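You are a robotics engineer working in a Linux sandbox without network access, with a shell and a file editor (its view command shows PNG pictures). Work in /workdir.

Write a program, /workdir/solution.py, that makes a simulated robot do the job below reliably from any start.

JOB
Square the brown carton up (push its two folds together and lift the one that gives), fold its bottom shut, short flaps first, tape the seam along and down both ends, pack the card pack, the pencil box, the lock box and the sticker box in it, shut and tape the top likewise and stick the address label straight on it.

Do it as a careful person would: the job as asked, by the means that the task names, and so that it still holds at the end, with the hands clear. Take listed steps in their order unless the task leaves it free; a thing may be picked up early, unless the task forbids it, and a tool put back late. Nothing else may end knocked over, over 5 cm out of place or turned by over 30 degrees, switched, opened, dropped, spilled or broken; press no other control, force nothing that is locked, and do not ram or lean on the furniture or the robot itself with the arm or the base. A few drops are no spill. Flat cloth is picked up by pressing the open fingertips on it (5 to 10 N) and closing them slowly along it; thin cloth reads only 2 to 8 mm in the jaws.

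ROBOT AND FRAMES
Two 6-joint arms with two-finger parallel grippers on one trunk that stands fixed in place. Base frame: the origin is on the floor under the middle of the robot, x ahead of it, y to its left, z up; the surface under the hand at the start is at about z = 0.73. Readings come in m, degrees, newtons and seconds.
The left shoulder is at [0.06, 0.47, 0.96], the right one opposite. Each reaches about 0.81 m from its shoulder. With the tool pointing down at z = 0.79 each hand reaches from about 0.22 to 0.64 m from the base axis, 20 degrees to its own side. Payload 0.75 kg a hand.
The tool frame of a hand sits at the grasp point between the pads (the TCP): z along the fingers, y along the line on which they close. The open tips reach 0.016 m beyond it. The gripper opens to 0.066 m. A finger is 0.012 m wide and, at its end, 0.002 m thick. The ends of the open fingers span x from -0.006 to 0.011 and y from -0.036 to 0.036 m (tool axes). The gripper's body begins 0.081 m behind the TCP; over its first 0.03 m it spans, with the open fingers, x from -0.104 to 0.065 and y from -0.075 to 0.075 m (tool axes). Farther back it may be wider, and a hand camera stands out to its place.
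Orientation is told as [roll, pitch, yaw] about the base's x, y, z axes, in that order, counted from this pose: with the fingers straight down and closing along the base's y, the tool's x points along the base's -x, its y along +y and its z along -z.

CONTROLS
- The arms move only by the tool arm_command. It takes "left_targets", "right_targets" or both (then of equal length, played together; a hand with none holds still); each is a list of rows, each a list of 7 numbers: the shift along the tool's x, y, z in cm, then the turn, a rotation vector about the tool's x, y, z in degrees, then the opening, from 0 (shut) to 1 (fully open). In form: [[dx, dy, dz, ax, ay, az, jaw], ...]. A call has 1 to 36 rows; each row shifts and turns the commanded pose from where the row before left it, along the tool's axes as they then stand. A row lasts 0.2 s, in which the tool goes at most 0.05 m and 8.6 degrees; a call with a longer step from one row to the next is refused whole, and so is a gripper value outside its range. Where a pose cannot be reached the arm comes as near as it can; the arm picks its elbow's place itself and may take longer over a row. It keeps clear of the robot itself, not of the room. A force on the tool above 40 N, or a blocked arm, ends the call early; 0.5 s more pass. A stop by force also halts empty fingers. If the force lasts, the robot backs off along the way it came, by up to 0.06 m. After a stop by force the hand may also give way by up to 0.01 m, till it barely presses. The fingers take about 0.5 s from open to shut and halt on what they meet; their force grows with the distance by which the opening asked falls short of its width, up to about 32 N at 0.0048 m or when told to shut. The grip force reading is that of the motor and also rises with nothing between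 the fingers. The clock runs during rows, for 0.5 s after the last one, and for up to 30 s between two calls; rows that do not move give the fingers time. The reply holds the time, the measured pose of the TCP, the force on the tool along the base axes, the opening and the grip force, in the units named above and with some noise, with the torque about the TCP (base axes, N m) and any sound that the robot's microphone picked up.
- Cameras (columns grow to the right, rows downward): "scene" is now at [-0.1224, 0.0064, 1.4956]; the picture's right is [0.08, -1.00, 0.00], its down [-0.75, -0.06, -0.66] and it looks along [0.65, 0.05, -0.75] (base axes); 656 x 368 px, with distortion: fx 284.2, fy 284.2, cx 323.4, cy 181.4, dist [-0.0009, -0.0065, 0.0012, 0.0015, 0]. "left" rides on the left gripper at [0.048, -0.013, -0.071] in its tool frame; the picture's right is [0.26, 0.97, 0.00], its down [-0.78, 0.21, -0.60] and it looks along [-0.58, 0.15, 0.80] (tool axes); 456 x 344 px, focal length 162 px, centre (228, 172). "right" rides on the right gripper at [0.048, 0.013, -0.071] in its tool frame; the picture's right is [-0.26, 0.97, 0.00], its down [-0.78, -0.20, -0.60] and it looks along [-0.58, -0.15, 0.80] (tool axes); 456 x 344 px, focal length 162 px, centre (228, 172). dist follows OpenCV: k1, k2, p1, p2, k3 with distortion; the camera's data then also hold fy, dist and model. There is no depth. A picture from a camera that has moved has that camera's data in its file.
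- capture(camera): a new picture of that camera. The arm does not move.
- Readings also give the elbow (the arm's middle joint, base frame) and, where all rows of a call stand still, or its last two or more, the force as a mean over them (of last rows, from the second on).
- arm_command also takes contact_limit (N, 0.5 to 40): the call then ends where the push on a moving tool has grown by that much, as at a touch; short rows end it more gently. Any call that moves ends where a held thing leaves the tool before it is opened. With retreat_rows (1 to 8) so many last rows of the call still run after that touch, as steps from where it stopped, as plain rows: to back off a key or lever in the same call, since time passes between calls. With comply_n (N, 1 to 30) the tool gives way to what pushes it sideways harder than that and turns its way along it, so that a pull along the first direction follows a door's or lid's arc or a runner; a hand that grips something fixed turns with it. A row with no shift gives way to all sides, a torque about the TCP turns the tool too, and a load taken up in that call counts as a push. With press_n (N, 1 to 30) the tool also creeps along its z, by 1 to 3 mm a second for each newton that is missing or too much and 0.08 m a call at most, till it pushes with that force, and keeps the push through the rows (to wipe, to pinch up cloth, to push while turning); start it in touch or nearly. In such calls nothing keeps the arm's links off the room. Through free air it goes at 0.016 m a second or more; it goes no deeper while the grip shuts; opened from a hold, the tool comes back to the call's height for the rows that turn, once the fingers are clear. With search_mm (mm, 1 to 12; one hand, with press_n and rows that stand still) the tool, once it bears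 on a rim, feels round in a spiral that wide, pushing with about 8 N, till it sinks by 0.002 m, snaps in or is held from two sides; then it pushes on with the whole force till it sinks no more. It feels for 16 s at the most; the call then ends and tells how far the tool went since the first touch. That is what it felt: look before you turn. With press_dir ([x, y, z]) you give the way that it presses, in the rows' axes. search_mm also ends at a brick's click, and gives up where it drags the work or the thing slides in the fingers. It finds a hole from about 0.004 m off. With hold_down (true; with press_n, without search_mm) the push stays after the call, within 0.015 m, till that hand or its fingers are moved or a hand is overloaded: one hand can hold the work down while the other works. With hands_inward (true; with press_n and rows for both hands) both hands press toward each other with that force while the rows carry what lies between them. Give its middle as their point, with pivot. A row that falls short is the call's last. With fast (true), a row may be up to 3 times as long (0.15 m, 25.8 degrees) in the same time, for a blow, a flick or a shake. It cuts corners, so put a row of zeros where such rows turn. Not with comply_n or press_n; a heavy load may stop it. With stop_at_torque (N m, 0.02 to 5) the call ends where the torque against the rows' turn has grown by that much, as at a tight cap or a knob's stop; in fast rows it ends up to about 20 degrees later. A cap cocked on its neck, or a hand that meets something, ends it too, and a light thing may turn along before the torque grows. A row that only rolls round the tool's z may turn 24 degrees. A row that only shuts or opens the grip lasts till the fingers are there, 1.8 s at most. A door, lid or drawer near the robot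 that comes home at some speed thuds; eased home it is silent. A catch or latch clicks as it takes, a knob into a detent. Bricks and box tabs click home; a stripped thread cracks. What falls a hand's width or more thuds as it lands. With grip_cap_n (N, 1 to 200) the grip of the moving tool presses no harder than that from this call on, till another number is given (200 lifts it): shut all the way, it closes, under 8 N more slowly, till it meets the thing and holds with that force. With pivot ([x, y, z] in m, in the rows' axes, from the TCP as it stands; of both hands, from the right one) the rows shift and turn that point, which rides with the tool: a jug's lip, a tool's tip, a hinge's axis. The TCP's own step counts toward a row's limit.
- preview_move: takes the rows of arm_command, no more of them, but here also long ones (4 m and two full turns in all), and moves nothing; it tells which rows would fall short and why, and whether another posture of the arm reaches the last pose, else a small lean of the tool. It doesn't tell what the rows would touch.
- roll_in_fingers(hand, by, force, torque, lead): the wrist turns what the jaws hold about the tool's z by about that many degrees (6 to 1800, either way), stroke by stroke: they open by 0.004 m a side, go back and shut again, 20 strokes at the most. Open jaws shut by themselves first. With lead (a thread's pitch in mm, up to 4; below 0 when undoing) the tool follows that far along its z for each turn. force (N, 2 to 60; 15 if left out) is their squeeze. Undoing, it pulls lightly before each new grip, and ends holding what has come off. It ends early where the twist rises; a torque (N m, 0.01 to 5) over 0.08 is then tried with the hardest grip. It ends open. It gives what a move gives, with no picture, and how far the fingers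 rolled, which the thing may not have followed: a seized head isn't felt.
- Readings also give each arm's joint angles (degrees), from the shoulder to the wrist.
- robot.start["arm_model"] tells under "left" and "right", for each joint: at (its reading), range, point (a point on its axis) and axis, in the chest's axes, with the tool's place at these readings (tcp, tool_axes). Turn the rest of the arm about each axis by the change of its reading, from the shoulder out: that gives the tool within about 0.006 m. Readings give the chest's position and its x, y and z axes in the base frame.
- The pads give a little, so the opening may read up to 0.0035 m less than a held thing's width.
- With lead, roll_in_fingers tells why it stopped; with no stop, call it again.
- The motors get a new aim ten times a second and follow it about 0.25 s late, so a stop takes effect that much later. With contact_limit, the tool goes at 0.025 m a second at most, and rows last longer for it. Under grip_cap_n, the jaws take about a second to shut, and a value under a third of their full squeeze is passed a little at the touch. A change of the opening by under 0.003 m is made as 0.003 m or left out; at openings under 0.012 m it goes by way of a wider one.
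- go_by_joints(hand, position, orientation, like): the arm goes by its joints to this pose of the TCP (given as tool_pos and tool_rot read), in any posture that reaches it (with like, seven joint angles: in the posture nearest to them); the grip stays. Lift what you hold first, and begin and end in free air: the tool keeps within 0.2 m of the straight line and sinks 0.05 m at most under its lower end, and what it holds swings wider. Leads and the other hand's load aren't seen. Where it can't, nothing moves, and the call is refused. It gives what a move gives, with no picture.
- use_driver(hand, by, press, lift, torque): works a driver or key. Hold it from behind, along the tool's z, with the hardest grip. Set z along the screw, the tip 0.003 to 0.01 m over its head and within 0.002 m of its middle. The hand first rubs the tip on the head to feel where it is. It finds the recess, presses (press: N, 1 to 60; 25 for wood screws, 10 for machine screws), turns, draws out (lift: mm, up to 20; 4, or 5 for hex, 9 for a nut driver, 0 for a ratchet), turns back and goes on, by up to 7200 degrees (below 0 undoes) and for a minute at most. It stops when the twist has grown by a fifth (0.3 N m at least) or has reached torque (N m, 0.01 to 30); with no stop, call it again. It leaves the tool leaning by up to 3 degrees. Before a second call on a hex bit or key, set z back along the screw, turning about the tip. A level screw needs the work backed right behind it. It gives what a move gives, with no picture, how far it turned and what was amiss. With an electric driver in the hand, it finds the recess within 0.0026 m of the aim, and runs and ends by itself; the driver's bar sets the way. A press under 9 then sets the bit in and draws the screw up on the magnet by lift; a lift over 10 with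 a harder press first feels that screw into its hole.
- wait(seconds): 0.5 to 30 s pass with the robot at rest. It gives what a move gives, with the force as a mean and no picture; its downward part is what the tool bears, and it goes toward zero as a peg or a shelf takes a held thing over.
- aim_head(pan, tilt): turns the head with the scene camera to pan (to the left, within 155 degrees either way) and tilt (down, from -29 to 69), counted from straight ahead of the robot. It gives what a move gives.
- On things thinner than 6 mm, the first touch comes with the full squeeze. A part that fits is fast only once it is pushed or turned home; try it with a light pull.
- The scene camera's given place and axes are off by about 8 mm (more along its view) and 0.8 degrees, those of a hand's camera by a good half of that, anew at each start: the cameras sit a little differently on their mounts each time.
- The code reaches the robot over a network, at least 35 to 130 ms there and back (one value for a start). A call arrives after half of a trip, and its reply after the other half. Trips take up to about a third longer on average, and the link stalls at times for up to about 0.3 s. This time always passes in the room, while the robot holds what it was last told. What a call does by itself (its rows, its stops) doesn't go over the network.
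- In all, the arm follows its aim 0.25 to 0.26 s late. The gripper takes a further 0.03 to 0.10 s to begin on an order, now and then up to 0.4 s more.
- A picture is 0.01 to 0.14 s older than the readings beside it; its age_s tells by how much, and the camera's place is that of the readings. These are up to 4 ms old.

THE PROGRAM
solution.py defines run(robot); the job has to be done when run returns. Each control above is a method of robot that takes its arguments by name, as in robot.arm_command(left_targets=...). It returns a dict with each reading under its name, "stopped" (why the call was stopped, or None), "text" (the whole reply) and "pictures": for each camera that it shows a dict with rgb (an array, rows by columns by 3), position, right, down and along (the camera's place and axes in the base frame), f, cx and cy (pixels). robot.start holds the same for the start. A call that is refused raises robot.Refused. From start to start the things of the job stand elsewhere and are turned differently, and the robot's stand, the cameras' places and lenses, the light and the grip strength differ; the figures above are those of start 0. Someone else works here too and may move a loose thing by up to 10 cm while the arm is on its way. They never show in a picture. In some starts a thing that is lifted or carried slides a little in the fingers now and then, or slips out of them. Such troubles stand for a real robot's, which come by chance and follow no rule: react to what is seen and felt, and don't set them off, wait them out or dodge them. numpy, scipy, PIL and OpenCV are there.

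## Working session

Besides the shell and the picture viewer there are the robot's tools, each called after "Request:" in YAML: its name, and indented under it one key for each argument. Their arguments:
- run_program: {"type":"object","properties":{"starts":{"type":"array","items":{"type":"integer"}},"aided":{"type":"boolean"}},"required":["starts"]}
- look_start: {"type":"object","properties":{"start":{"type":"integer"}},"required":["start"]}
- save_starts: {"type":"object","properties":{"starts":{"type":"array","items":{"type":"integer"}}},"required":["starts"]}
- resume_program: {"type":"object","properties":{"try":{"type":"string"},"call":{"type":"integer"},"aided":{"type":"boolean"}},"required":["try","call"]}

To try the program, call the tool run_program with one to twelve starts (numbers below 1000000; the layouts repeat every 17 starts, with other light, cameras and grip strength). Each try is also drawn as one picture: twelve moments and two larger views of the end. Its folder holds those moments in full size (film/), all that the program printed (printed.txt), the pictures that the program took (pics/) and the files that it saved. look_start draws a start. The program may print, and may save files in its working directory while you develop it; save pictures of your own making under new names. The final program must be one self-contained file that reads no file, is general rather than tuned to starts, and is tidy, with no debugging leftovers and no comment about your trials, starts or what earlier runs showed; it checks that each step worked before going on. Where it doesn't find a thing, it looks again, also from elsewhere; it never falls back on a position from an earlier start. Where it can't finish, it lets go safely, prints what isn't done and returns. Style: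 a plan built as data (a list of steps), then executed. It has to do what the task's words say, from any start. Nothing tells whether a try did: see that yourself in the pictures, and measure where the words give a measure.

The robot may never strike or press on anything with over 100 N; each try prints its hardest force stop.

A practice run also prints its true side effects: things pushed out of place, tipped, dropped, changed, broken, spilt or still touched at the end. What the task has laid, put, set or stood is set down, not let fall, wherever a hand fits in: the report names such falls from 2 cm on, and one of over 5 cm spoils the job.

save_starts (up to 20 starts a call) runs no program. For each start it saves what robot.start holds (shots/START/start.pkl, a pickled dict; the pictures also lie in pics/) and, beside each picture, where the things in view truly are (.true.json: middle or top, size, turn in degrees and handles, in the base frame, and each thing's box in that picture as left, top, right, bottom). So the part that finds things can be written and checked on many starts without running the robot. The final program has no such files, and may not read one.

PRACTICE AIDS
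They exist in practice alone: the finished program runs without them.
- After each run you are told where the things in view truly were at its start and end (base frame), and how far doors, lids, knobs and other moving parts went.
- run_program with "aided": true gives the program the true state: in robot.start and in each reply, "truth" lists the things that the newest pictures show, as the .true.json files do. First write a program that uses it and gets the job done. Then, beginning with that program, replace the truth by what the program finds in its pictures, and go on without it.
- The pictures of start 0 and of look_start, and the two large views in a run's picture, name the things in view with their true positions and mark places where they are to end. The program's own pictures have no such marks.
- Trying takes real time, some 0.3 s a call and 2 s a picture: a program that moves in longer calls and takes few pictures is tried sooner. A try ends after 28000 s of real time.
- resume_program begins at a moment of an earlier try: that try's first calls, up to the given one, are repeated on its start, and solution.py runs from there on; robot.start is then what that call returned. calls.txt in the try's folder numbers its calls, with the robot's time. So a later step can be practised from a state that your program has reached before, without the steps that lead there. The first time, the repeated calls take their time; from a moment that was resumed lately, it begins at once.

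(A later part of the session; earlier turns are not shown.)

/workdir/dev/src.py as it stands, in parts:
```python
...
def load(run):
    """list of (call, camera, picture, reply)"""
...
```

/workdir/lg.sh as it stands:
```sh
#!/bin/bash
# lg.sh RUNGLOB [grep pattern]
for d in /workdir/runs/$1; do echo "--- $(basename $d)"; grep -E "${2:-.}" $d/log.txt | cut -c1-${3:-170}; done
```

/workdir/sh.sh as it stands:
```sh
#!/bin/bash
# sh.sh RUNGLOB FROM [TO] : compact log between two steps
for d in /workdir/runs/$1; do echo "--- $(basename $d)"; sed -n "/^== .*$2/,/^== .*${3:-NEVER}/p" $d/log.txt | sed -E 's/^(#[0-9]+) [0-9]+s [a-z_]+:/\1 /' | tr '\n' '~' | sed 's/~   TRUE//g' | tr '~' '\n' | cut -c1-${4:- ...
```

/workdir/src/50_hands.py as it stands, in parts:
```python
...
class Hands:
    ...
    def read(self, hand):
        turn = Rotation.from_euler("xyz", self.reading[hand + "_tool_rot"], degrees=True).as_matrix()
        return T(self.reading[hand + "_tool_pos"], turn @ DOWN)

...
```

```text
truly, at the start (base frame, m): brown carton middle [0.359, -0.141, 0.732], turned -107.0 degrees; card pack middle [0.226, 0.067, 0.742], turned 90.0 degrees; brown carton inside top [0.321, -0.129, 0.808], turned -107.0 degrees; pencil box middle [0.23, 0.187, 0.739], turned -130.0 degrees; lock box middle [0.367, 0.175, 0.746], turned -114.0 degrees; sticker box middle [0.324, 0.07, 0.744], turned -90.0 degrees; address label middle [0.509, 0.091, 0.806], turned -72.0 degrees; brown carton back wall middle [0.314, -0.284, 0.741], turned to 178.0 degrees (shut 90.0, open 0.0); brown carton left bottom flap middle [0.292, -0.088, 0.738], turned to 0.0 degrees (shut 90.0, open 0.0); brown carton left wall middle [0.368, -0.112, 0.738], turned to 2.0 degrees (shut 90.0,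 open 0.0); brown carton back top flap middle [0.394, -0.309, 0.741], turned to 0.0 degrees (shut 90.0, open 0.0); label feeder middle [0.56, 0.107, 0.767], turned -72.0 degrees; brown carton front top flap middle [0.439, -0.166, 0.732], turned to 0.0 degrees (shut 90.0, open 0.0); brown carton left top flap middle [0.445, -0.136, 0.738], turned to 0.0 degrees (shut 90.0, open 0.0); brown carton back bottom flap middle [0.234, -0.259, 0.741], turned to 0.0 degrees (shut 90.0, open 0.0); brown carton front bottom flap middle [0.279, -0.116, 0.732], turned to 0.0 degrees (shut 90.0, open 0.0)
truly, at the end (base frame, m): card pack middle [0.474, 0.288, 0.742], turned -1.0 degrees; pencil box middle [0.23, 0.187, 0.739], turned -130.0 degrees; lock box middle [0.28, 0.306, 0.746], turned 180.0 degrees; sticker box middle [0.373, 0.289, 0.744], turned -91.0 degrees; address label middle [0.509, 0.091, 0.806], turned -72.0 degrees; red tape gun middle [0.217, 0.012, 1.126], turned -42.0 degrees; brown carton left wall middle [0.286, -0.04, 0.851], turned to 87.5 degrees (shut 90.0, open 0.0); brown carton front bottom flap middle [0.342, -0.135, 0.897], turned to 90.0 degrees (shut 90.0, open 0.0); brown carton back bottom flap middle [0.395, -0.079, 0.897], turned to 90.3 degrees (shut 90.0, open 0.0); brown carton back wall middle [0.419, -0.05, 0.851], turned to 92.5 degrees (shut 90.0, open 0.0); label feeder middle [0.56, 0.107, 0.767], turned -72.0 degrees; brown carton left top flap middle [0.285, -0.04, 0.772], turned to -0.5 degrees (shut 90.0, open 0.0)
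truly, parts that move: brown carton back wall turns from 90 (shut) to 0 (open) degrees: 178 at the start, 45 to 178 on the way, 92.5 at the end; brown carton left bottom flap turns from 90 (shut) to 0 (open) degrees: 0 at the start, -2.1 to 112.9 on the way, 90 at the end; brown carton left wall turns from 90 (shut) to 0 (open) degrees: 2 at the start, 2 to 135 on the way, 87.5 at the end; brown carton back top flap turns from 90 (shut) to 0 (open) degrees: 0 at the start, -1 to 2.4 on the way, 0.5 at the end; brown carton front top flap turns from 90 (shut) to 0 (open) degrees: 0 at the start, -0.3 to 7.8 on the way, -0.3 at the end; brown carton left top flap turns from 90 (shut) to 0 (open) degrees: 0 at the start, -0.6 to 0.1 on the way, -0.5 at the end; brown carton back bottom flap turns from 90 (shut) to 0 (open) degrees: 0 at the start, -11 to 90.3 on the way, 90.3 at the end; brown carton front bottom flap turns from 90 (shut) to 0 (open) degrees: 0 at the start, -12.8 to 90.3 on the way, 90 at the end

start 55: the program ran to its end; ended at 781 s after 463 calls; force stops 0; side effects: none; picture: runs/115_start55/film.png
truly, at the start (base frame, m): brown carton middle [0.387, -0.125, 0.732], turned -90.0 degrees; card pack middle [0.268, 0.144, 0.742], turned -98.0 degrees; brown carton inside top [0.347, -0.125, 0.808], turned -90.0 degrees; pencil box middle [0.395, 0.068, 0.739], turned -7.0 degrees; lock box middle [0.321, 0.248, 0.746], turned 62.0 degrees; sticker box middle [0.466, 0.265, 0.744], turned -93.0 degrees; address label middle [0.53, 0.11, 0.806], turned -90.0 degrees; brown carton left bottom flap middle [0.307, -0.095, 0.738], turned to 0.0 degrees (shut 90.0, open 0.0); brown carton front bottom flap middle [0.303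, -0.125, 0.732], turned to 0.0 degrees (shut 90.0, open 0.0); brown carton left wall middle [0.387, -0.095, 0.738], turned to 2.0 degrees (shut 90.0, open 0.0); brown carton back bottom flap middle [0.303, -0.275, 0.741], turned to 0.0 degrees (shut 90.0, open 0.0); brown carton back wall middle [0.387, -0.275, 0.741], turned to 178.0 degrees (shut 90.0, open 0.0); brown carton left top flap middle [0.467, -0.095, 0.738], turned to 0.0 degrees (shut 90.0, open 0.0); brown carton front top flap middle [0.471, -0.125, 0.732], turned to 0.0 degrees (shut 90.0, open 0.0); brown carton back top flap middle [0.471, -0.275, 0.741], turned to 0.0 degrees (shut 90.0, open 0.0); label feeder middle [0.583, 0.11, 0.767], turned -90.0 degrees
truly, at the end (base frame, m): brown carton middle [0.403, -0.076, 0.777], turned -123.0 degrees; card pack middle [0.364, 0.007, 0.749], turned 57.0 degrees; brown carton inside top [0.338, -0.034, 0.738], turned -123.0 degrees; pencil box middle [0.309, -0.08, 0.746], turned -123.0 degrees; lock box middle [0.396, 0.217, 0.751], turned 23.0 degrees; sticker box middle [0.466, 0.265, 0.744], turned -93.0 degrees; address label middle [0.53, 0.11, 0.806], turned -90.0 degrees; brown carton right top flap middle [0.279, -0.125, 0.857], turned to 0.9 degrees (shut 90.0, open 0.0); red tape gun middle [0.409, -0.52, 0.759], turned 12.0 degrees; brown carton front top flap middle [0.417, -0.085, 0.857], turned to -27.3 degrees (shut 90.0, open 0.0); brown carton right wall middle [0.278, -0.126, 0.777], turned to 87.4 degrees (shut 90.0, open 0.0); brown carton left top flap middle [0.395, 0.053, 0.857], turned to -0.4 degrees (shut 90.0, open 0.0); brown carton right bottom flap middle [0.298, -0.093, 0.736], turned to 89.9 degrees (shut 90.0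, open 0.0); brown carton left wall middle [0.395, 0.053, 0.777], turned to 87.4 degrees (shut 90.0, open 0.0); brown carton back top flap middle [0.256, 0.012, 0.857], turned to -26.1 degrees (shut 90.0, open 0.0); brown carton front bottom flap middle [0.371, -0.055, 0.732], turned to 90.2 degrees (shut 90.0, open 0.0)
truly, parts that move: brown carton left bottom flap turns from 90 (shut) to 0 (open) degrees: 0 at the start, -2.2 to 112 on the way, 89.9 at the end; brown carton front bottom flap turns from 90 (shut) to 0 (open) degrees: 0 at the start, -12.3 to 90.3 on the way, 90.2 at the end; brown carton left wall turns from 90 (shut) to 0 (open) degrees: 2 at the start, 2 to 135 on the way, 87.4 at the end; brown carton back bottom flap turns from 90 (shut) to 0 (open) degrees: 0 at the start, -11.5 to 90.3 on the way, 90.2 at the end; brown carton back wall turns from 90 (shut) to 0 (open) degrees: 178 at the start, 45 to 178 on the way, 92.6 at the end; brown carton left top flap turns from 90 (shut) to 0 (open) degrees: 0 at the start, -0.4 to 0 on the way, -0.4 at the end; brown carton front top flap turns from 90 (shut) to 0 (open) degrees: 0 at the start, -58.7 to 10.9 on the way, -27.3 at the end; brown carton back top flap turns from 90 (shut) to 0 (open) degrees: 0 at the start, -57 to 1.7 on the way, -26.1 at the end

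start 56: the program ran to its end; ended at 940 s after 565 calls; force stops 0; side effects: none; picture: runs/115_start56/film.png
truly, at the start (base frame, m): brown carton middle [0.437, -0.175, 0.732], turned -90.0 degrees; card pack middle [0.358, 0.052, 0.742], turned -109.0 degrees; brown carton inside top [0.397, -0.175, 0.808], turned -90.0 degrees; pencil box middle [0.478, 0.019, 0.739], turned 134.0 degrees; lock box middle [0.33, 0.179, 0.746], turned 126.0 degrees; sticker box middle [0.502, 0.18, 0.744], turned 69.0 degrees; address label middle [0.58, 0.06, 0.806], turned -90.0 degrees; brown carton left bottom flap middle [0.357, -0.145, 0.738], turned to 0.0 degrees (shut 90.0, open 0.0); brown carton front bottom flap middle [0.353, -0.175, 0.732], turned to 0.0 degrees (shut 90.0, open 0.0); label feeder middle [0.633, 0.06, 0.767], turned -90.0 degrees; brown carton left wall middle [0.437, -0.145, 0.738], turned to 2.0 degrees (shut 90.0, open 0.0); brown carton back bottom flap middle [0.353, -0.325, 0.741], turned to 0.0 degrees (shut 90.0, open 0.0); brown carton left top flap middle [0.517, -0.145, 0.738], turned to 0.0 degrees (shut 90.0, open 0.0); brown carton back wall middle [0.437, -0.325, 0.741], turned to 178.0 degrees (shut 90.0, open 0.0); brown carton front top flap middle [0.521, -0.175, 0.732], turned to 0.0 degrees (shut 90.0, open 0.0); brown carton back top flap middle [0.521, -0.325, 0.741], turned to 0.0 degrees (shut 90.0, open 0.0)
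truly, at the end (base frame, m): brown carton middle [0.411, -0.038, 0.777], turned -34.0 degrees; address label middle [0.387, -0.075, 0.825], turned -127.0 degrees; brown carton back top flap middle [0.352, -0.137, 0.823], turned to 90.2 degrees (shut 90.0, open 0.0); brown carton back wall middle [0.331, -0.169, 0.777], turned to 92.6 degrees (shut 90.0, open 0.0); brown carton right top flap middle [0.427, -0.143, 0.819], turned to 90.0 degrees (shut 90.0, open 0.0); brown carton right wall middle [0.46, -0.163, 0.777], turned to 87.4 degrees (shut 90.0, open 0.0); brown carton front top flap middle [0.39, -0.07, 0.823], turned to 90.3 degrees (shut 90.0, open 0.0); red tape gun middle [0.456, -0.574, 0.759], turned 11.0 degrees; brown carton left top flap middle [0.315, -0.064, 0.819], turned to 90.0 degrees (shut 90.0, open 0.0); brown carton left wall middle [0.283, -0.044, 0.777], turned to 87.4 degrees (shut 90.0, open 0.0)
truly, parts that move: brown carton left bottom flap turns from 90 (shut) to 0 (open) degrees: 0 at the start, -2.9 to 110.5 on the way, 89.7 at the end; brown carton front bottom flap turns from 90 (shut) to 0 (open) degrees: 0 at the start, -13.2 to 90.3 on the way, 90 at the end; brown carton left wall turns from 90 (shut) to 0 (open) degrees: 2 at the start, 2 to 135 on the way, 87.4 at the end; brown carton back bottom flap turns from 90 (shut) to 0 (open) degrees: 0 at the start, -11.6 to 90.3 on the way, 90 at the end; brown carton left top flap turns from 90 (shut) to 0 (open) degrees: 0 at the start, -3.6 to 109.9 on the way, 90 at the end; brown carton back wall turns from 90 (shut) to 0 (open) degrees: 178 at the start, 45 to 178 on the way, 92.6 at the end; brown carton front top flap turns from 90 (shut) to 0 (open) degrees: 0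 at the start, -60.6 to 90.3 on the way, 90.3 at the end; brown carton back top flap turns from 90 (shut) to 0 (open) degrees: 0 at the start, -57.8 to 90.3 on the way, 90.2 at the end

start 57: the program ran to its end; ended at 952 s after 541 calls; force stops 0; side effects: none; picture: runs/115_start57/film.png
truly, at the start (base frame, m): card pack middle [0.413, 0.239, 0.742], turned 15.0 degrees; brown carton inside top [0.474, -0.18, 0.808], turned -103.0 degrees; pencil box middle [0.509, 0.035, 0.739], turned -113.0 degrees; lock box middle [0.508, 0.134, 0.746], turned 0.0 degrees; sticker box middle [0.314, 0.01, 0.744], turned -122.0 degrees; address label middle [0.601, 0.111, 0.806], turned -60.0 degrees; brown carton back bottom flap middle [0.397, -0.316, 0.741], turned to 0.0 degrees (shut 90.0, open 0.0); brown carton front bottom flap middle [0.431, -0.17, 0.732], turned to 0.0 degrees (shut 90.0, open 0.0); brown carton left bottom flap middle [0.442, -0.142, 0.738], turned to 0.0 degrees (shut 90.0, open 0.0); brown carton back wall middle [0.478, -0.335, 0.741], turned to 178.0 degrees (shut 90.0, open 0.0); brown carton left wall middle [0.52, -0.16, 0.738], turned to 2.0 degrees (shut 90.0, open 0.0); label feeder middle [0.647, 0.138, 0.767], turned -60.0 degrees; brown carton back top flap middle [0.56, -0.355, 0.741], turned to 0.0 degrees (shut 90.0, open 0.0); brown carton left top flap middle [0.597, -0.179, 0.738], turned to 0.0 degrees (shut 90.0, open 0.0); brown carton front top flap middle [0.594, -0.209, 0.732], turned to 0.0 degrees (shut 90.0, open 0.0)
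truly, at the end (base frame, m): address label middle [0.601, 0.111, 0.806], turned -60.0 degrees; brown carton back top flap middle [0.344, -0.13, 0.823], turned to 90.3 degrees (shut 90.0, open 0.0); brown carton right top flap middle [0.419, -0.137, 0.819], turned to 90.0 degrees (shut 90.0, open 0.0); brown carton back wall middle [0.323, -0.161, 0.777], turned to 92.6 degrees (shut 90.0, open 0.0); brown carton right wall middle [0.451, -0.158, 0.777], turned to 87.4 degrees (shut 90.0, open 0.0); brown carton front top flap middle [0.383, -0.063, 0.823], turned to 90.3 degrees (shut 90.0, open 0.0); brown carton left top flap middle [0.308, -0.056, 0.819], turned to 90.0 degrees (shut 90.0, open 0.0); red tape gun middle [0.48, -0.607, 0.759], turned 12.0 degrees; brown carton left wall middle [0.276, -0.036, 0.777], turned to 87.4 degrees (shut 90.0, open 0.0); label feeder middle [0.647, 0.138, 0.767], turned -60.0 degrees; carton leaflet middle [0.744, -0.262, 0.863], turned -97.0 degrees
truly, parts that move: brown carton back bottom flap turns from 90 (shut) to 0 (open) degrees: 0 at the start, -12.3 to 90.3 on the way, 90 at the end; brown carton front bottom flap turns from 90 (shut) to 0 (open) degrees: 0 at the start, -12.2 to 90.3 on the way, 90 at the end; brown carton left bottom flap turns from 90 (shut) to 0 (open) degrees: 0 at the start, -3.6 to 108.3 on the way, 89.7 at the end; brown carton back wall turns from 90 (shut) to 0 (open) degrees: 178 at the start, 45 to 178 on the way, 92.6 at the end; brown carton left wall turns from 90 (shut) to 0 (open) degrees: 2 at the start, 2 to 135 on the way, 87.4 at the end; brown carton back top flap turns from 90 (shut) to 0 (open) degrees: 0 at the start, -57.2 to 90.3 on the way, 90.3 at the end; brown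 carton left top flap turns from 90 (shut) to 0 (open) degrees: 0 at the start, -2.6 to 108.1 on the way, 90 at the end; brown carton front top flap turns from 90 (shut) to 0 (open) degrees: 0 at the start, -63.3 to 90.3 on the way, 90.3 at the end

start 60: the program ran to its end; ended at 300 s after 156 calls; force stops 2, the hardest at 49 N; side effects: none; picture: runs/115_start60/film.png
truly, at the start (base frame, m): card pack middle [0.446, 0.098, 0.742], turned 72.0 degrees; brown carton inside top [0.373, -0.123, 0.808], turned -111.0 degrees; pencil box middle [0.336, 0.124, 0.739], turned 105.0 degrees; lock box middle [0.489, 0.228, 0.746], turned 178.0 degrees; sticker box middle [0.289, 0.298, 0.744], turned -57.0 degrees; address label middle [0.526, 0.091, 0.806], turned -101.0 degrees; brown carton left bottom flap middle [0.346, -0.08, 0.738], turned to 0.0 degrees (shut 90.0, open 0.0); brown carton front bottom flap middle [0.332, -0.107, 0.732], turned to 0.0 degrees (shut 90.0, open 0.0); brown carton left wall middle [0.421, -0.109, 0.738], turned to 2.0 degrees (shut 90.0, open 0.0); brown carton back bottom flap middle [0.279, -0.247, 0.741], turned to 0.0 degrees (shut 90.0, open 0.0); brown carton left top flap middle [0.496, -0.137, 0.738], turned to 0.0 degrees (shut 90.0, open 0.0); brown carton back wall middle [0.357, -0.277, 0.741], turned to 178.0 degrees (shut 90.0, open 0.0); brown carton front top flap middle [0.489, -0.167, 0.732], turned to 0.0 degrees (shut 90.0, open 0.0); brown carton back top flap middle [0.436, -0.307, 0.741], turned to 0.0 degrees (shut 90.0, open 0.0); label feeder middle [0.578, 0.081, 0.767], turned -101.0 degrees
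truly, at the end (base frame, m): brown carton middle [0.398, -0.116, 0.732], turned -109.0 degrees; card pack middle [0.527, 0.347, 0.742], turned 1.0 degrees; brown carton inside top [0.361, -0.103, 0.808], turned -109.0 degrees; pencil box middle [0.388, 0.348, 0.739], turned 0.0 degrees; lock box middle [0.489, 0.228, 0.746], turned 178.0 degrees; sticker box middle [0.289, 0.298, 0.744], turned -57.0 degrees; address label middle [0.526, 0.091, 0.805], turned -101.0 degrees; brown carton back wall middle [0.35, -0.258, 0.741], turned to 178.0 degrees (shut 90.0, open 0.0); brown carton back top flap middle [0.43, -0.285, 0.741], turned to 0.0 degrees (shut 90.0, open 0.0); brown carton back bottom flap middle [0.271, -0.231, 0.741], turned to 0.0 degrees (shut 90.0, open 0.0); red tape gun middle [0.406, -0.575, 0.759], turned 22.0 degrees; brown carton front top flap middle [0.478, -0.143, 0.732], turned to 0.0 degrees (shut 90.0, open 0.0); brown carton front bottom flap middle [0.319, -0.089, 0.732], turned to 0.0 degrees (shut 90.0, open 0.0); brown carton left wall middle [0.408, -0.087, 0.738], turned to 2.0 degrees (shut 90.0, open 0.0); brown carton left top flap middle [0.484, -0.113, 0.738], turned to 0.0 degrees (shut 90.0, open 0.0); brown carton left bottom flap middle [0.332, -0.062, 0.738], turned to 0.0 degrees (shut 90.0, open 0.0)
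truly, parts that move: brown carton left bottom flap turns from 90 (shut) to 0 (open) degrees: 0 at the start, 0 to 0 on the way, 0 at the end; brown carton front bottom flap turns from 90 (shut) to 0 (open) degrees: 0 at the start, 0 to 0 on the way, 0 at the end; brown carton left wall turns from 90 (shut) to 0 (open) degrees: 2 at the start, 2 to 2 on the way, 2 at the end; brown carton back bottom flap turns from 90 (shut) to 0 (open) degrees: 0 at the start, 0 to 0 on the way, 0 at the end; brown carton left top flap turns from 90 (shut) to 0 (open) degrees: 0 at the start, 0 to 0 on the way, 0 at the end; brown carton back wall turns from 90 (shut) to 0 (open) degrees: 178 at the start, 178 to 178 on the way, 178 at the end; brown carton front top flap turns from 90 (shut) to 0 (open) degrees: 0 at the start, 0 to 0 on the way, 0 at the end; brown carton back top flap turns from 90 (shut) to 0 (open) degrees: 0 at the start, 0 to 0 on the way, 0 at the end

start 61: the program ran to its end; ended at 371 s after 188 calls; force stops 0; side effects: parcel gun is still touched; picture: runs/115_start61/film.png
truly, at the start (base frame, m): card pack middle [0.396, 0.122, 0.742], turned 142.0 degrees; brown carton inside top [0.278, -0.132, 0.808], turned -70.0 degrees; pencil box middle [0.384, 0.336, 0.739], turned -3.0 degrees; lock box middle [0.345, 0.268, 0.746], turned 172.0 degrees; sticker box middle [0.587, 0.023, 0.744], turned 108.0 degrees; address label middle [0.533, 0.146, 0.806], turned -81.0 degrees; brown carton left wall middle [0.304, -0.09, 0.738], turned to 2.0 degrees (shut 90.0, open 0.0); brown carton left top flap middle [0.379, -0.062, 0.738], turned to 0.0 degrees (shut 90.0, open 0.0); brown carton left bottom flap middle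 [0.229, -0.118, 0.738], turned to 0.0 degrees (shut 90.0, open 0.0); brown carton front top flap middle [0.394, -0.089, 0.732], turned to 0.0 degrees (shut 90.0, open 0.0); brown carton front bottom flap middle [0.236, -0.147, 0.732], turned to 0.0 degrees (shut 90.0, open 0.0); brown carton back wall middle [0.367, -0.259, 0.741], turned to 178.0 degrees (shut 90.0, open 0.0); brown carton back top flap middle [0.445, -0.23, 0.741], turned to 0.0 degrees (shut 90.0, open 0.0); brown carton back bottom flap middle [0.288, -0.288, 0.741], turned to 0.0 degrees (shut 90.0, open 0.0); label feeder middle [0.585, 0.154, 0.767], turned -81.0 degrees
truly, at the end (base frame, m): brown carton middle [0.325, -0.153, 0.851], turned -34.0 degrees; card pack middle [0.521, 0.395, 0.742], turned 179.0 degrees; pencil box middle [0.384, 0.336, 0.739], turned -3.0 degrees; lock box middle [0.345, 0.268, 0.746], turned 172.0 degrees; sticker box middle [0.587, 0.023, 0.744], turned 108.0 degrees; red tape gun middle [0.214, 0.016, 1.13], turned -37.0 degrees; brown carton left wall middle [0.282, -0.031, 0.851], turned to 87.5 degrees (shut 90.0, open 0.0); brown carton front bottom flap middle [0.347, -0.121, 0.897], turned to 90.3 degrees (shut 90.0, open 0.0); brown carton back bottom flap middle [0.395, -0.06, 0.897], turned to 90.3 degrees (shut 90.0, open 0.0); label feeder middle [0.585, 0.154, 0.767], turned -81.0 degrees; brown carton back wall middle [0.416, -0.029, 0.851], turned to 92.5 degrees (shut 90.0, open 0.0); brown carton left top flap middle [0.282, -0.031, 0.772], turned to 0.0 degrees (shut 90.0, open 0.0)
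truly, parts that move: brown carton left wall turns from 90 (shut) to 0 (open) degrees: 2 at the start, 2 to 135 on the way, 87.5 at the end; brown carton left top flap turns from 90 (shut) to 0 (open) degrees: 0 at the start, 0 to 0 on the way, 0 at the end; brown carton left bottom flap turns from 90 (shut) to 0 (open) degrees: 0 at the start, -3.2 to 108.2 on the way, 90 at the end; brown carton front top flap turns from 90 (shut) to 0 (open) degrees: 0 at the start, 0 to 7.3 on the way, 0.3 at the end; brown carton front bottom flap turns from 90 (shut) to 0 (open) degrees: 0 at the start, -13 to 90.3 on the way, 90.3 at the end; brown carton back wall turns from 90 (shut) to 0 (open) degrees: 178 at the start, 45 to 178 on the way, 92.5 at the end; brown carton back top flap turns from 90 (shut) to 0 (open) degrees: 0 at the start, -0.8 to 2.9 on the way, 1.3 at the end; brown carton back bottom flap turns from 90 (shut) to 0 (open) degrees: 0 at the start, -13.4 to 90.3 on the way, 90.3 at the end
```

```bash
cd /workdir; ./lg.sh '115_*' 'Trouble|Not done|job is done|Traceback|STOP' 150 | cut -c1-175; grep -h "confirm" runs/115_*/log.txt | grep -o "confirm [0-9.]*" | awk '{print $2}' | sort -n | head -8 | tr '\n' ' '; grep -h "inside" runs/115_*/log.txt | grep -o "inside [0-9.]*" | awk '{print $2}' | sort -n | head -8 | tr '\n' ' '
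```

```text
--- 115_start47
   STOP stopped in row 4 (right hand): the arm was blocked (hand on something outside); the commanded pose is now the 
   STOP stopped in row 2 (right hand): the arm was blocked (hand on something outside); the commanded pose is now the 
Trouble in the step 'square the carton up': a move was stopped by a force
Trouble in the step 'square the carton up': the fingers have slipped off the folds
The job is done.
--- 115_start48
   STOP stopped in row 4 (right hand): the arm was blocked (hand on something outside); the commanded pose is now the 
   STOP stopped in row 1 (right hand): the arm was blocked (hand on something outside); the commanded pose is now the 
   STOP stopped in row 5 (right hand): the arm was blocked (hand on something outside); the commanded pose is now the 
Trouble in the step 'square the carton up': a move was stopped by a force
   STOP stopped in row 4 (right hand): the arm was blocked (hand on something outside); the commanded pose is now the 
   STOP stopped in row 1 (right hand): the arm was blocked (hand on something outside); the commanded pose is now the 
   STOP stopped in row 5 (right hand): the arm was blocked (hand on something outside); the commanded pose is now the 
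Trouble in the step 'square the carton up': a move was stopped by a force
Trouble in the step 'fold the top's long flaps': the long flaps are not shut
The job is done.
--- 115_start49
The job is done.
--- 115_start50
   STOP stopped in row 5 (left hand): the held thing left the tool; the commanded pose is now the measured one
Trouble in the step 'make room': what the left hand carried has slipped out of its fingers
The job is done.
--- 115_start51
   STOP stopped in row 4 (right hand): the force on the tool passed its limit at 40 N (the readings are from after the
   STOP stopped in row 3 (right hand): the force on the tool passed its limit at 41 N (the readings are from after the
   STOP stopped in row 3 (right hand): the force on the tool passed its limit at 48 N (the readings are from after the
Trouble in the step 'square the carton up': a move was stopped by a force
   STOP stopped in row 8 (right hand): the force on the tool passed its limit at 44 N (the readings are from after the
Trouble in the step 'square the carton up': a move was stopped by a force
The job is done.
--- 115_start52
   STOP stopped in row 4 (left hand): the held thing left the tool; the commanded pose is now the measured one
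Trouble in the step 'make room': what the left hand carried has slipped out of its fingers
   STOP stopped in row 4 (right hand): the arm was blocked (hand on something outside); the commanded pose is now the 
   STOP stopped in row 2 (right hand): the arm was blocked (hand on something outside); the commanded pose is now the 
Trouble in the step 'square the carton up': a move was stopped by a force
   STOP stopped in row 4 (right hand): the arm was blocked (hand on something outside); the commanded pose is now the 
   STOP stopped in row 2 (right hand): the arm was blocked (hand on something outside); the commanded pose is now the 
Trouble in the step 'square the carton up': a move was stopped by a force
Trouble in the step 'take the tape gun': the right arm cannot reach [ 0.414 -0.574  0.834] that way
Trouble in the step 'take the tape gun': the right arm cannot reach [ 0.414 -0.574  0.834] that way
Trouble in the step 'take the tape gun': the right arm cannot reach [ 0.414 -0.574  0.834] that way
Not done: take the tape gun; tape the bottom; put the gun back; check the bottom's strip; keep the room free; turn the carton over; spread its long fl
--- 115_start54
Trouble in the step 'square the carton up': the fingers have slipped off the folds
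Trouble in the step 'put the gun back': no free way for the right hand to [ 0.406 -0.611  0.857]
Trouble in the step 'put the gun back': no free way for the right hand to [ 0.406 -0.611  0.857]
Trouble in the step 'put the gun back': no free way for the right hand to [ 0.406 -0.611  0.857]
Not done: put the gun back; check the bottom's strip; keep the room free; turn the carton over; spread its long flaps; pack the card pack; pack the pe
--- 115_start55
Trouble in the step 'look over the table': the pictures of the three cameras do not agree
   STOP stopped in row 5 (left hand): the held thing left the tool; the commanded pose is now the measured one
Trouble in the step 'pack the lock box': what the left hand carried has slipped out of its fingers
Trouble in the step 'pack the lock box': the lock box would not be gripped
Trouble in the step 'pack the lock box': the lock box would not be gripped
Not done: pack the lock box; pack the sticker box; fold the top's short flaps; fold the top's long flaps; take the tape gun again; tape the top; put t
--- 115_start56
   STOP stopped in row 4 (left hand): the held thing left the tool; the commanded pose is now the measured one
Trouble in the step 'make room': what the left hand carried has slipped out of its fingers
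   STOP stopped in row 6 (left hand): the held thing left the tool; the commanded pose is now the measured one
Trouble in the step 'make room': what the left hand carried has slipped out of its fingers
The job is done.
--- 115_start57
   STOP stopped in row 3 (right hand): the arm was blocked (hand on something outside); the commanded pose is now the 
   STOP stopped in row 4 (left hand): the arm was blocked (hand on something outside); the commanded pose is now the m
Trouble in the step 'square the carton up': the carton would not give
Trouble in the step 'take the label': the left arm fell short of its aim
Trouble in the step 'take the label': the left arm fell short of its aim
Trouble in the step 'take the label': the left arm fell short of its aim
Not done: take the label; stick the label on; rub the label down
--- 115_start60
   STOP stopped in row 4 (left hand): the held thing left the tool; the commanded pose is now the measured one
Trouble in the step 'make room': what the left hand carried has slipped out of its fingers
   STOP stopped in row 8 (right hand): the force on the tool passed its limit at 45 N (the readings are from after the
Trouble in the step 'square the carton up': a move was stopped by a force
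   STOP stopped in row 8 (right hand): the force on the tool passed its limit at 49 N (the readings are from after the
Trouble in the step 'square the carton up': a move was stopped by a force
Trouble in the step 'square the carton up': the fingers have slipped off the folds
Not done: square the carton up; stand it bottom up; fold the bottom's short flaps; fold the bottom's long flaps; take the tape gun; tape the bottom; p
--- 115_start61
Trouble in the step 'put the gun back': no free way for the right hand to [ 0.382 -0.528  0.857]
Trouble in the step 'put the gun back': no free way for the right hand to [ 0.382 -0.528  0.857]
Trouble in the step 'put the gun back': no free way for the right hand to [ 0.382 -0.528  0.857]
Not done: put the gun back; check the bottom's strip; keep the room free; turn the carton over; spread its long flaps; pack the card pack; pack the pe
0.59 0.62 0.63 0.63 0.64 0.64 0.64 0.66 0.0 0.047 0.048 0.048 0.05 0.05 0.051 0.053 
```

```bash
cd /workdir; for s in 60 47 51; do ./sh.sh "115_start$s" 'square the carton' 'stand it' 135 | grep -v "travel\|settle" | head -24; done; grep -n "def opening" -B8 -A16 src/60_holds.py
```

```text
--- 115_start60
== 90 [4] square the carton up
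#93 move l 440,-3,759 e -4,-4,1 F 1,-1,3 g 46.6 | r 306,-391,758 e -3,-0,-2 F -2,1,2 g 46.0 | 
   STOP stopped in row 8 (right hand): the force on the tool passed its limit at 45 N (the readings are from after the
#96 move l 438,-14,749 e 0,0,0 F 3,-3,0 g 46.6 | r 309,-389,749 e 0,0,0 F -3,-1,6 g 45.3 | 
Trouble in the step 'square the carton up': a move was stopped by a force at trouble LW=2
#98 move l 438,-15,749 e -0,-0,0 F 5,-5,-0 g 46.6 | r 309,-389,749 e -0,-0,0 F -1,0,4 g 45.5 | 
#99 move l 438,-3,801 e -2,3,-7 F 8,-8,-3 g 46.6 | r 304,-402,807 e -1,-0,-1 F 2,1,-3 g 46.0 | 
   OWN at 401,-125,-20 skew -87 flaps 7,-2,-0,2 0.122 True
== 107 [3] bring the flat carton into reach
== 117 [4] square the carton up
#120 move l 448,-3,759 e 1,-1,1 F -2,1,2 g 46.6 | r 304,-391,759 e -3,-1,-1 F -1,1,3 g 46.0 | 
   STOP stopped in row 8 (right hand): the force on the tool passed its limit at 49 N (the readings are from after the
#123 move l 443,-15,748 e 0,0,0 F 6,-5,2 g 46.6 | r 304,-391,750 e 0,0,0 F -2,0,2 g 45.4 | 
Trouble in the step 'square the carton up': a move was stopped by a force at trouble LW=2
#125 move l 443,-15,748 e -0,0,0 F 8,-10,0 g 46.7 | r 304,-391,750 e -0,0,0 F -1,0,2 g 45.6 | 
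#126 move l 445,-2,803 e -0,3,-4 F 10,-10,-2 g 46.6 | r 300,-404,809 e 0,-1,2 F 4,1,-3 g 46.0 | 
   OWN at 402,-125,-20 skew -87 flaps 7,-2,0,0 0.122 True
== 134 [3] bring the flat carton into reach
== 144 [4] square the carton up
#147 move l 448,-2,759 e 0,0,2 F -4,5,2 g 46.6 | r 305,-392,758 e -3,-1,-2 F 1,1,2 g 46.0 | 
#150 move l 444,-19,752 e 1,-0,5 F -12,12,3 g 46.6 | r 312,-376,750 e -2,-1,-0 F -4,-3,6 g 46.0 | 
#151 move l 402,-51,759 e -4,-4,6 F -2,1,1 g 46.6 | r 317,-371,754 e 0,-0,-0 F 1,-0,-2 g 46.0 | 
#152 move l 400,-52,758 e 1,-1,5 F -5,6,0 g 46.6 | r 324,-345,790 e -1,1,1 F 1,0,-2 g 46.0 | 
--- 115_start47
== 99 [4] square the carton up
#102 move l 307,-4,758 e -1,-1,1 F -0,-1,3 g 46.0 | r 394,-407,759 e -4,-1,-1 F -2,1,4 g 46.0 | 
#105 move l 314,-19,749 e 2,1,1 F -3,8,2 g 46.0 | r 393,-392,747 e -1,-2,-3 F 5,-2,-2 g 46.0 | 
#106 move l 309,-21,748 e 3,10,-11 F -1,5,-3 g 46.0 | r 391,-386,748 e 2,-10,-1 F 3,-7,1 g 46.0 | 
#107 move l 310,-19,748 e 4,15,-13 F -1,11,-5 g 46.0 | r 391,-382,780 e 9,-26,-2 F 7,-16,-3 g 46.0 | 
#108 move l 310,-12,746 e 3,19,-16 F -1,7,1 g 46.0 | r 387,-370,825 e 10,-35,-2 F 1,-22,0 g 46.4 | 
#109 move l 310,-11,746 e 3,20,-16 F -2,10,2 g 46.0 | r 387,-369,826 e 15,-46,-1 F 7,-29,4 g 46.4 | 
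   STOP stopped in row 4 (right hand): the arm was blocked (hand on something outside); the commanded pose is now the 
   STOP stopped in row 2 (right hand): the arm was blocked (hand on something outside); the commanded pose is now the 
#111 move l 311,-7,746 e 0,0,0 F 0,-0,5 g 46.0 | r 389,-366,826 e 0,0,0 F 2,-2,0 g 46.0 | 
Trouble in the step 'square the carton up': a move was stopped by a force at trouble LW=2
#113 move l 311,-7,746 e 0,0,0 F -1,-0,2 g 46.0 | r 389,-366,826 e 0,-0,-0 F 1,-0,-0 g 46.0 | 
#114 move l 306,7,801 e -3,2,-4 F 4,-7,-3 g 46.0 | r 390,-379,883 e -1,0,-1 F -0,0,-4 g 46.0 | 
   OWN at 334,-116,10 skew -88 flaps 3,1,0,0 0.122 True
== 122 [3] bring the flat carton into reach
== 132 [4] square the carton up
#135 move l 304,10,757 e -4,-2,-1 F -2,3,1 g 46.0 | r 384,-394,759 e -1,-1,-1 F 1,-0,2 g 46.0 | 
#138 move l 312,-3,748 e 0,1,1 F -3,7,2 g 46.0 | r 381,-377,749 e -1,0,-1 F 2,-0,0 g 46.0 | 
#139 move l 305,-14,754 e -0,2,-5 F 1,-2,-3 g 46.0 | r 375,-365,749 e -1,-1,-1 F 1,0,2 g 46.0 | 
#140 move l 305,-19,759 e 0,0,-2 F 1,-1,-4 g 46.0 | r 369,-346,781 e -1,-1,-2 F 4,-1,-3 g 46.0 | 
Trouble in the step 'square the carton up': the fingers have slipped off the folds at trouble LW=2
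#142 move l 305,-19,759 e 0,-0,0 F -2,4,1 g 46.0 | r 367,-346,779 e -2,-0,-1 F 2,-0,0 g 46.0 | 
#143 move l 301,-7,814 e -3,2,-4 F 3,-6,-3 g 46.0 | r 372,-360,836 e 0,-0,-2 F -0,-0,-4 g 46.0 | 
--- 115_start51
== 51 [4] square the carton up
#54 move l 457,18,758 e 2,0,-0 F -4,4,3 g 45.8 | r 297,-365,759 e -2,0,-1 F 0,1,2 g 46.0 | 
#57 move l 456,10,751 e 8,7,3 F -7,10,3 g 45.8 | r 306,-348,749 e 0,1,-1 F -3,-1,2 g 46.0 | 
#58 move l 444,1,751 e 32,28,-1 F 6,8,-0 g 45.8 | r 309,-351,751 e -2,-7,-4 F -1,-9,-4 g 46.0 | 
#59 move l 451,10,751 e 45,42,-2 F 2,19,4 g 46.3 | r 317,-338,783 e -3,-19,-8 F -7,-20,0 g 46.0 | 
#60 move l 458,17,751 e 48,46,-2 F 15,8,3 g 46.1 | r 323,-325,828 e -2,-26,-8 F -10,-27,1 g 45.8 | 
   STOP stopped in row 4 (right hand): the force on the tool passed its limit at 40 N (the readings are from after the
#62 move l 468,30,751 e 58,58,-2 F 3,24,2 g 45.8 | r 330,-311,829 e -2,-33,-11 F -15,-33,7 g 46.0 | 
   STOP stopped in row 3 (right hand): the force on the tool passed its limit at 41 N (the readings are from after the
   STOP stopped in row 3 (right hand): the force on the tool passed its limit at 48 N (the readings are from after the
#64 move l 471,34,751 e 0,0,0 F -7,8,2 g 45.8 | r 334,-309,824 e 0,0,0 F 3,2,-3 g 46.0 | 
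Trouble in the step 'square the carton up': a move was stopped by a force at trouble LW=2
#66 move l 471,34,752 e 0,-0,0 F -8,6,1 g 46.0 | r 333,-309,824 e -1,-0,-0 F 3,1,-1 g 46.0 | 
#67 move l 472,43,802 e -3,-3,-8 F 10,-9,-2 g 45.8 | r 327,-322,883 e -1,-2,1 F -0,0,-4 g 46.0 | 
   OWN at 433,-78,-24 skew -88 flaps 2,-1,-0,-2 0.122 True
== 75 [3] bring the flat carton into reach
#87 move r 373,-183,760 e 12,11,15 F 7,7,11 g 66.0 | 
#88 move r 370,-185,803 e 1,0,-4 F 1,-1,-4 g 66.0 | 
== 91 [4] square the carton up
#94 move l 460,19,759 e 0,-1,1 F -5,3,3 g 45.8 | r 291,-359,759 e -2,-1,-1 F -0,1,3 g 46.0 | 
   STOP stopped in row 8 (right hand): the force on the tool passed its limit at 44 N (the readings are from after the
#96 move l 460,10,750 e 0,0,0 F 5,-4,3 g 46.3 | r 294,-356,749 e 0,0,0 F -3,-1,5 g 45.4 | 
Trouble in the step 'square the carton up': a move was stopped by a force at trouble LW=2
8-
9-
10-def fold_touch(flat, hand, y, z, lean):
11-    """Both fingertips against one fold of the flat carton, their heels on the table or, at a lean where they would dig in, over it."""
12-    heel = 0.016 * np.sin(np.radians(lean)) + (0.0015 if hand == "right" else np.interp(lean, (20, 27), (0, 0.005)))
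13-    return flat @ tip([0, y, max(z, heel)], Rz(-90 * END[hand]) @ Ry(-lean) @ DOWN, TIP_CORNER)
14-
15-
16:def opening(flat, angle, roll, leans, force):
17-    """Both hands pushing on the folds while the carton opens to this angle, rolled over its right lower crease."""
18-    crease = np.array([-HALF_LONG, BOARD])
19-    left = crease + (2 * HALF_LONG + BOARD) * Rz(roll)[:2, 0] - [0, 0.002 - roll * 0.0003]
20-    right = crease + (2 * HALF_WIDE + BOARD) * Rz(180 - angle + roll)[:2, 0] - [0, 0.006 - roll * 0.0003]
21-    push = flat[:3, :3] @ [0, *unit(left - right) * force]
22-    pushes = -push * [1, 1, 0] - 0.15 * force * Z, push
23-    return {hand: (fold_touch(flat, hand, *point, lean), push) for hand, point, lean, push in zip(SIDE, (left, right), leans, pushes)}
24-
25-
26-def roof_pinch(skew, pitch=30):
27-    """The right hand on the upper bottom flap of the lying carton, in the carton's place; the flap bends with the pitch."""
28-    hinge = (HALF_WIDE + BOARD / 2) * Rz(skew)[:, 0] + [0, -0.005, LONG_HINGE]
29-    return T(hinge, Ry(pitch)) @ T((FLAP - 0.012) * Z, Ry(90) @ Rz(25) @ pointing(X, -Z))
30-
31-
32-def flap_pinch(place, flap, angle, skew=0.0, slack=0.0, firm=0.0):
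```

```bash
cd /workdir; sed -n 1,8p src/60_holds.py; grep -n "TIP_CORNER =" -B3 -A3 src/*.py | cut -c1-200; grep -n "^def pressing" -A10 src/20_arm.py; grep -n "^def tip" -A4 src/*.py; cat > dev/t20.py <<'EOF'
import sys,re,glob,pickle,numpy as np
for d in sorted(sum((glob.glob('/workdir/runs/'+g) for g in sys.argv[1:]),[])):
    txt=open(d+'/log.txt').read(); L=[i for i in pickle.load(open(d+'/log.pkl','rb')) if i[0]!='joints']
    for m in re.finditer(r'== (\d+) \[\d+\] square the carton up\n(.*?)(?===|\Z)',txt,re.S):
        o=[]
        for n,l,r in re.findall(r'#(\d+) \d+s squeeze:move l (\S+) e \S+ F \S+ g \S+ \| r (\S+ e \S+ F \S+)',m.group(2))[:4]:
            l=np.array(l.split(','),float); r=r.split(); p=np.array(r[0].split(','),float)
            o.append(f"L{l[2]:.0f} R{p[2]:.0f} d{np.linalg.norm(l-p):.0f} F{np.linalg.norm(np.array(r[4].split(','),float)[:2]):.0f}")
        print(d[-11:],' | '.join(o),'TROUBLE' if 'Trouble' in m.group(2) else 'ok')
EOF
python3 dev/t20.py '111_*' '115_*'
```

```text
# ---------------------------------------------------------------- where the hands go on the carton

END = {"left": 1.0, "right": -1.0}
DIAGONAL, AJAR = 36.0, 0.12
TIP_CORNER = (-0.006, 0, 0.016)
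ROLLER, ROLLER_RADIUS = np.array([0.136, -0.051, 0]), 0.0135
GUN_HANGING = T([-0.05, -0.018, -0.002], Ry(-41) @ DOWN @ Rz(180))

src/60_holds.py-2-
src/60_holds.py-3-END = {"left": 1.0, "right": -1.0}
src/60_holds.py-4-DIAGONAL, AJAR = 36.0, 0.12
src/60_holds.py:5:TIP_CORNER = (-0.006, 0, 0.016)
src/60_holds.py-6-ROLLER, ROLLER_RADIUS = np.array([0.136, -0.051, 0]), 0.0135
src/60_holds.py-7-GUN_HANGING = T([-0.05, -0.018, -0.002], Ry(-41) @ DOWN @ Rz(180))
src/60_holds.py-8-
63:def pressing(hand, pose, push, on_tool=(0, 0, 0.016)):
64-    """The aim that keeps the soft arm at this pose while it pushes with this force."""
65-    joints, spare = joints_for(hand, pose)
66-    if spare < -3:
67-        return pose
68-    return pose_at(hand, joints + (JOINT_GIVE + JOINT_FLEX) * joint_torques(hand, joints, push, on_tool))
69-
70-
71-def finger_points(jaw):
72-    half = jaw * WIDE_OPEN / 2
73-    return np.array([[x * (0.006 + 0.28 * back), side * (half + 0.003 + 0.27 * back), 0.016 - back]
src/10_geometry.py:83:def tip(point, turn, on_tool=(0, 0, 0.016)):
src/10_geometry.py-84-    """The pose that puts the fingertips, or another point of the tool, at this point."""
src/10_geometry.py-85-    return T(np.asarray(point, float) - turn @ on_tool, turn)
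src/10_geometry.py-86-
src/10_geometry.py-87-
111_start34 L749 R753 d376 F10 | L750 R784 d373 F19 | L750 R836 d360 F14 | L750 R833 d362 F4 ok
111_start35 L748 R747 d374 F9 | L748 R777 d373 F18 | L749 R825 d375 F22 | L749 R827 d375 F10 TROUBLE
111_start35 L749 R753 d376 F9 | L753 R783 d302 F1 | L749 R826 d297 F0 | L749 R826 d318 F5 TROUBLE
111_start36 L749 R750 d377 F8 | L749 R781 d374 F16 | L747 R831 d363 F16 | L748 R831 d362 F5 ok
111_start37 L749 R751 d377 F9 | L750 R783 d373 F18 | L749 R834 d360 F20 | L750 R832 d362 F5 ok
111_start39 L748 R751 d372 F8 | L749 R781 d369 F15 | L747 R829 d359 F16 | L747 R830 d359 F5 ok
111_start40 L763 R753 d335 F2 | L758 R786 d309 F2 | L756 R832 d298 F0 | L756 R831 d317 F4 TROUBLE
111_start40 L747 R751 d376 F10 | L748 R782 d374 F22 | L747 R834 d361 F19 | L748 R831 d362 F5 ok
111_start41 L748 R750 d372 F7 | L749 R781 d369 F16 | L748 R831 d359 F15 | L748 R833 d358 F4 ok
111_start42 L748 R753 d378 F11 | L749 R783 d376 F18 | L747 R834 d365 F17 | L748 R832 d366 F10 ok
111_start43 L750 R752 d375 F10 | L749 R784 d372 F20 | L749 R835 d359 F22 | L749 R832 d361 F4 ok
111_start44 L749 R750 d373 F8 | L749 R779 d372 F14 | L747 R830 d360 F14 | L748 R831 d360 F5 ok
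111_start45 L746 R752 d379 F10 | L747 R783 d377 F18 | L744 R834 d364 F16 | L745 R831 d366 F6 ok
111_start46 L750 R752 d376 F7 | L751 R783 d373 F16 | L750 R832 d361 F16 | L750 R832 d362 F5 ok
115_start47 L748 R748 d374 F8 | L748 R780 d373 F17 | L746 R825 d375 F22 | L746 R826 d375 F30 TROUBLE
115_start47 L754 R749 d358 F1 | L759 R781 d334 F4 TROUBLE
115_start47 L748 R749 d375 F9 | L748 R781 d372 F15 | L746 R831 d361 F13 | L747 R831 d362 F6 ok
115_start48 L751 R752 d375 F11 | L751 R781 d374 F18 | L749 R825 d375 F22 | L749 R828 d375 F30 TROUBLE
115_start48 L751 R752 d373 F10 | L751 R780 d374 F16 | L749 R827 d375 F22 | L749 R829 d375 F33 TROUBLE
115_start48 L748 R752 d375 F10 | L749 R784 d373 F18 | L749 R834 d361 F16 | L749 R832 d363 F8 ok
115_start49 L746 R749 d373 F9 | L746 R783 d370 F14 | L746 R832 d359 F15 | L746 R832 d360 F5 ok
115_start50 L748 R751 d375 F10 | L749 R781 d373 F19 | L748 R832 d362 F20 | L749 R829 d362 F6 ok
115_start51 L751 R751 d377 F9 | L751 R783 d374 F21 | L751 R828 d376 F29 | L751 R829 d376 F36 TROUBLE
115_start51  TROUBLE
115_start51 L752 R752 d377 F9 | L751 R783 d374 F20 | L751 R834 d361 F25 | L751 R832 d363 F5 ok
115_start52 L746 R748 d375 F8 | L746 R776 d375 F18 | L746 R820 d375 F21 | L746 R825 d377 F3 TROUBLE
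115_start52 L747 R747 d375 F11 | L747 R778 d374 F18 | L746 R824 d376 F21 | L746 R824 d376 F2 TROUBLE
115_start52 L747 R747 d377 F8 | L747 R776 d373 F17 | L746 R827 d363 F15 | L746 R829 d362 F6 ok
115_start54 L750 R750 d377 F9 | L753 R783 d373 F20 | L750 R833 d310 F1 TROUBLE
115_start54 L750 R749 d376 F8 | L750 R781 d375 F17 | L749 R830 d361 F19 | L749 R831 d360 F3 ok
115_start55 L750 R750 d376 F9 | L750 R780 d373 F18 | L747 R830 d363 F20 | L747 R830 d363 F6 ok
115_start56 L748 R749 d373 F7 | L748 R781 d371 F16 | L748 R830 d360 F16 | L749 R831 d359 F4 ok
115_start57 L748 R750 d374 F9 | L748 R783 d373 F19 | L748 R828 d374 F25 | L747 R827 d374 F36 TROUBLE
115_start57 L748 R751 d375 F9 | L748 R782 d371 F17 | L748 R833 d361 F19 | L748 R830 d362 F5 ok
115_start60  TROUBLE
115_start60  TROUBLE
115_start60 L759 R754 d331 F1 | L758 R790 d304 F1 TROUBLE
115_start61 L747 R750 d374 F9 | L747 R780 d373 F16 | L746 R831 d361 F16 | L747 R832 d361 F5 ok
```

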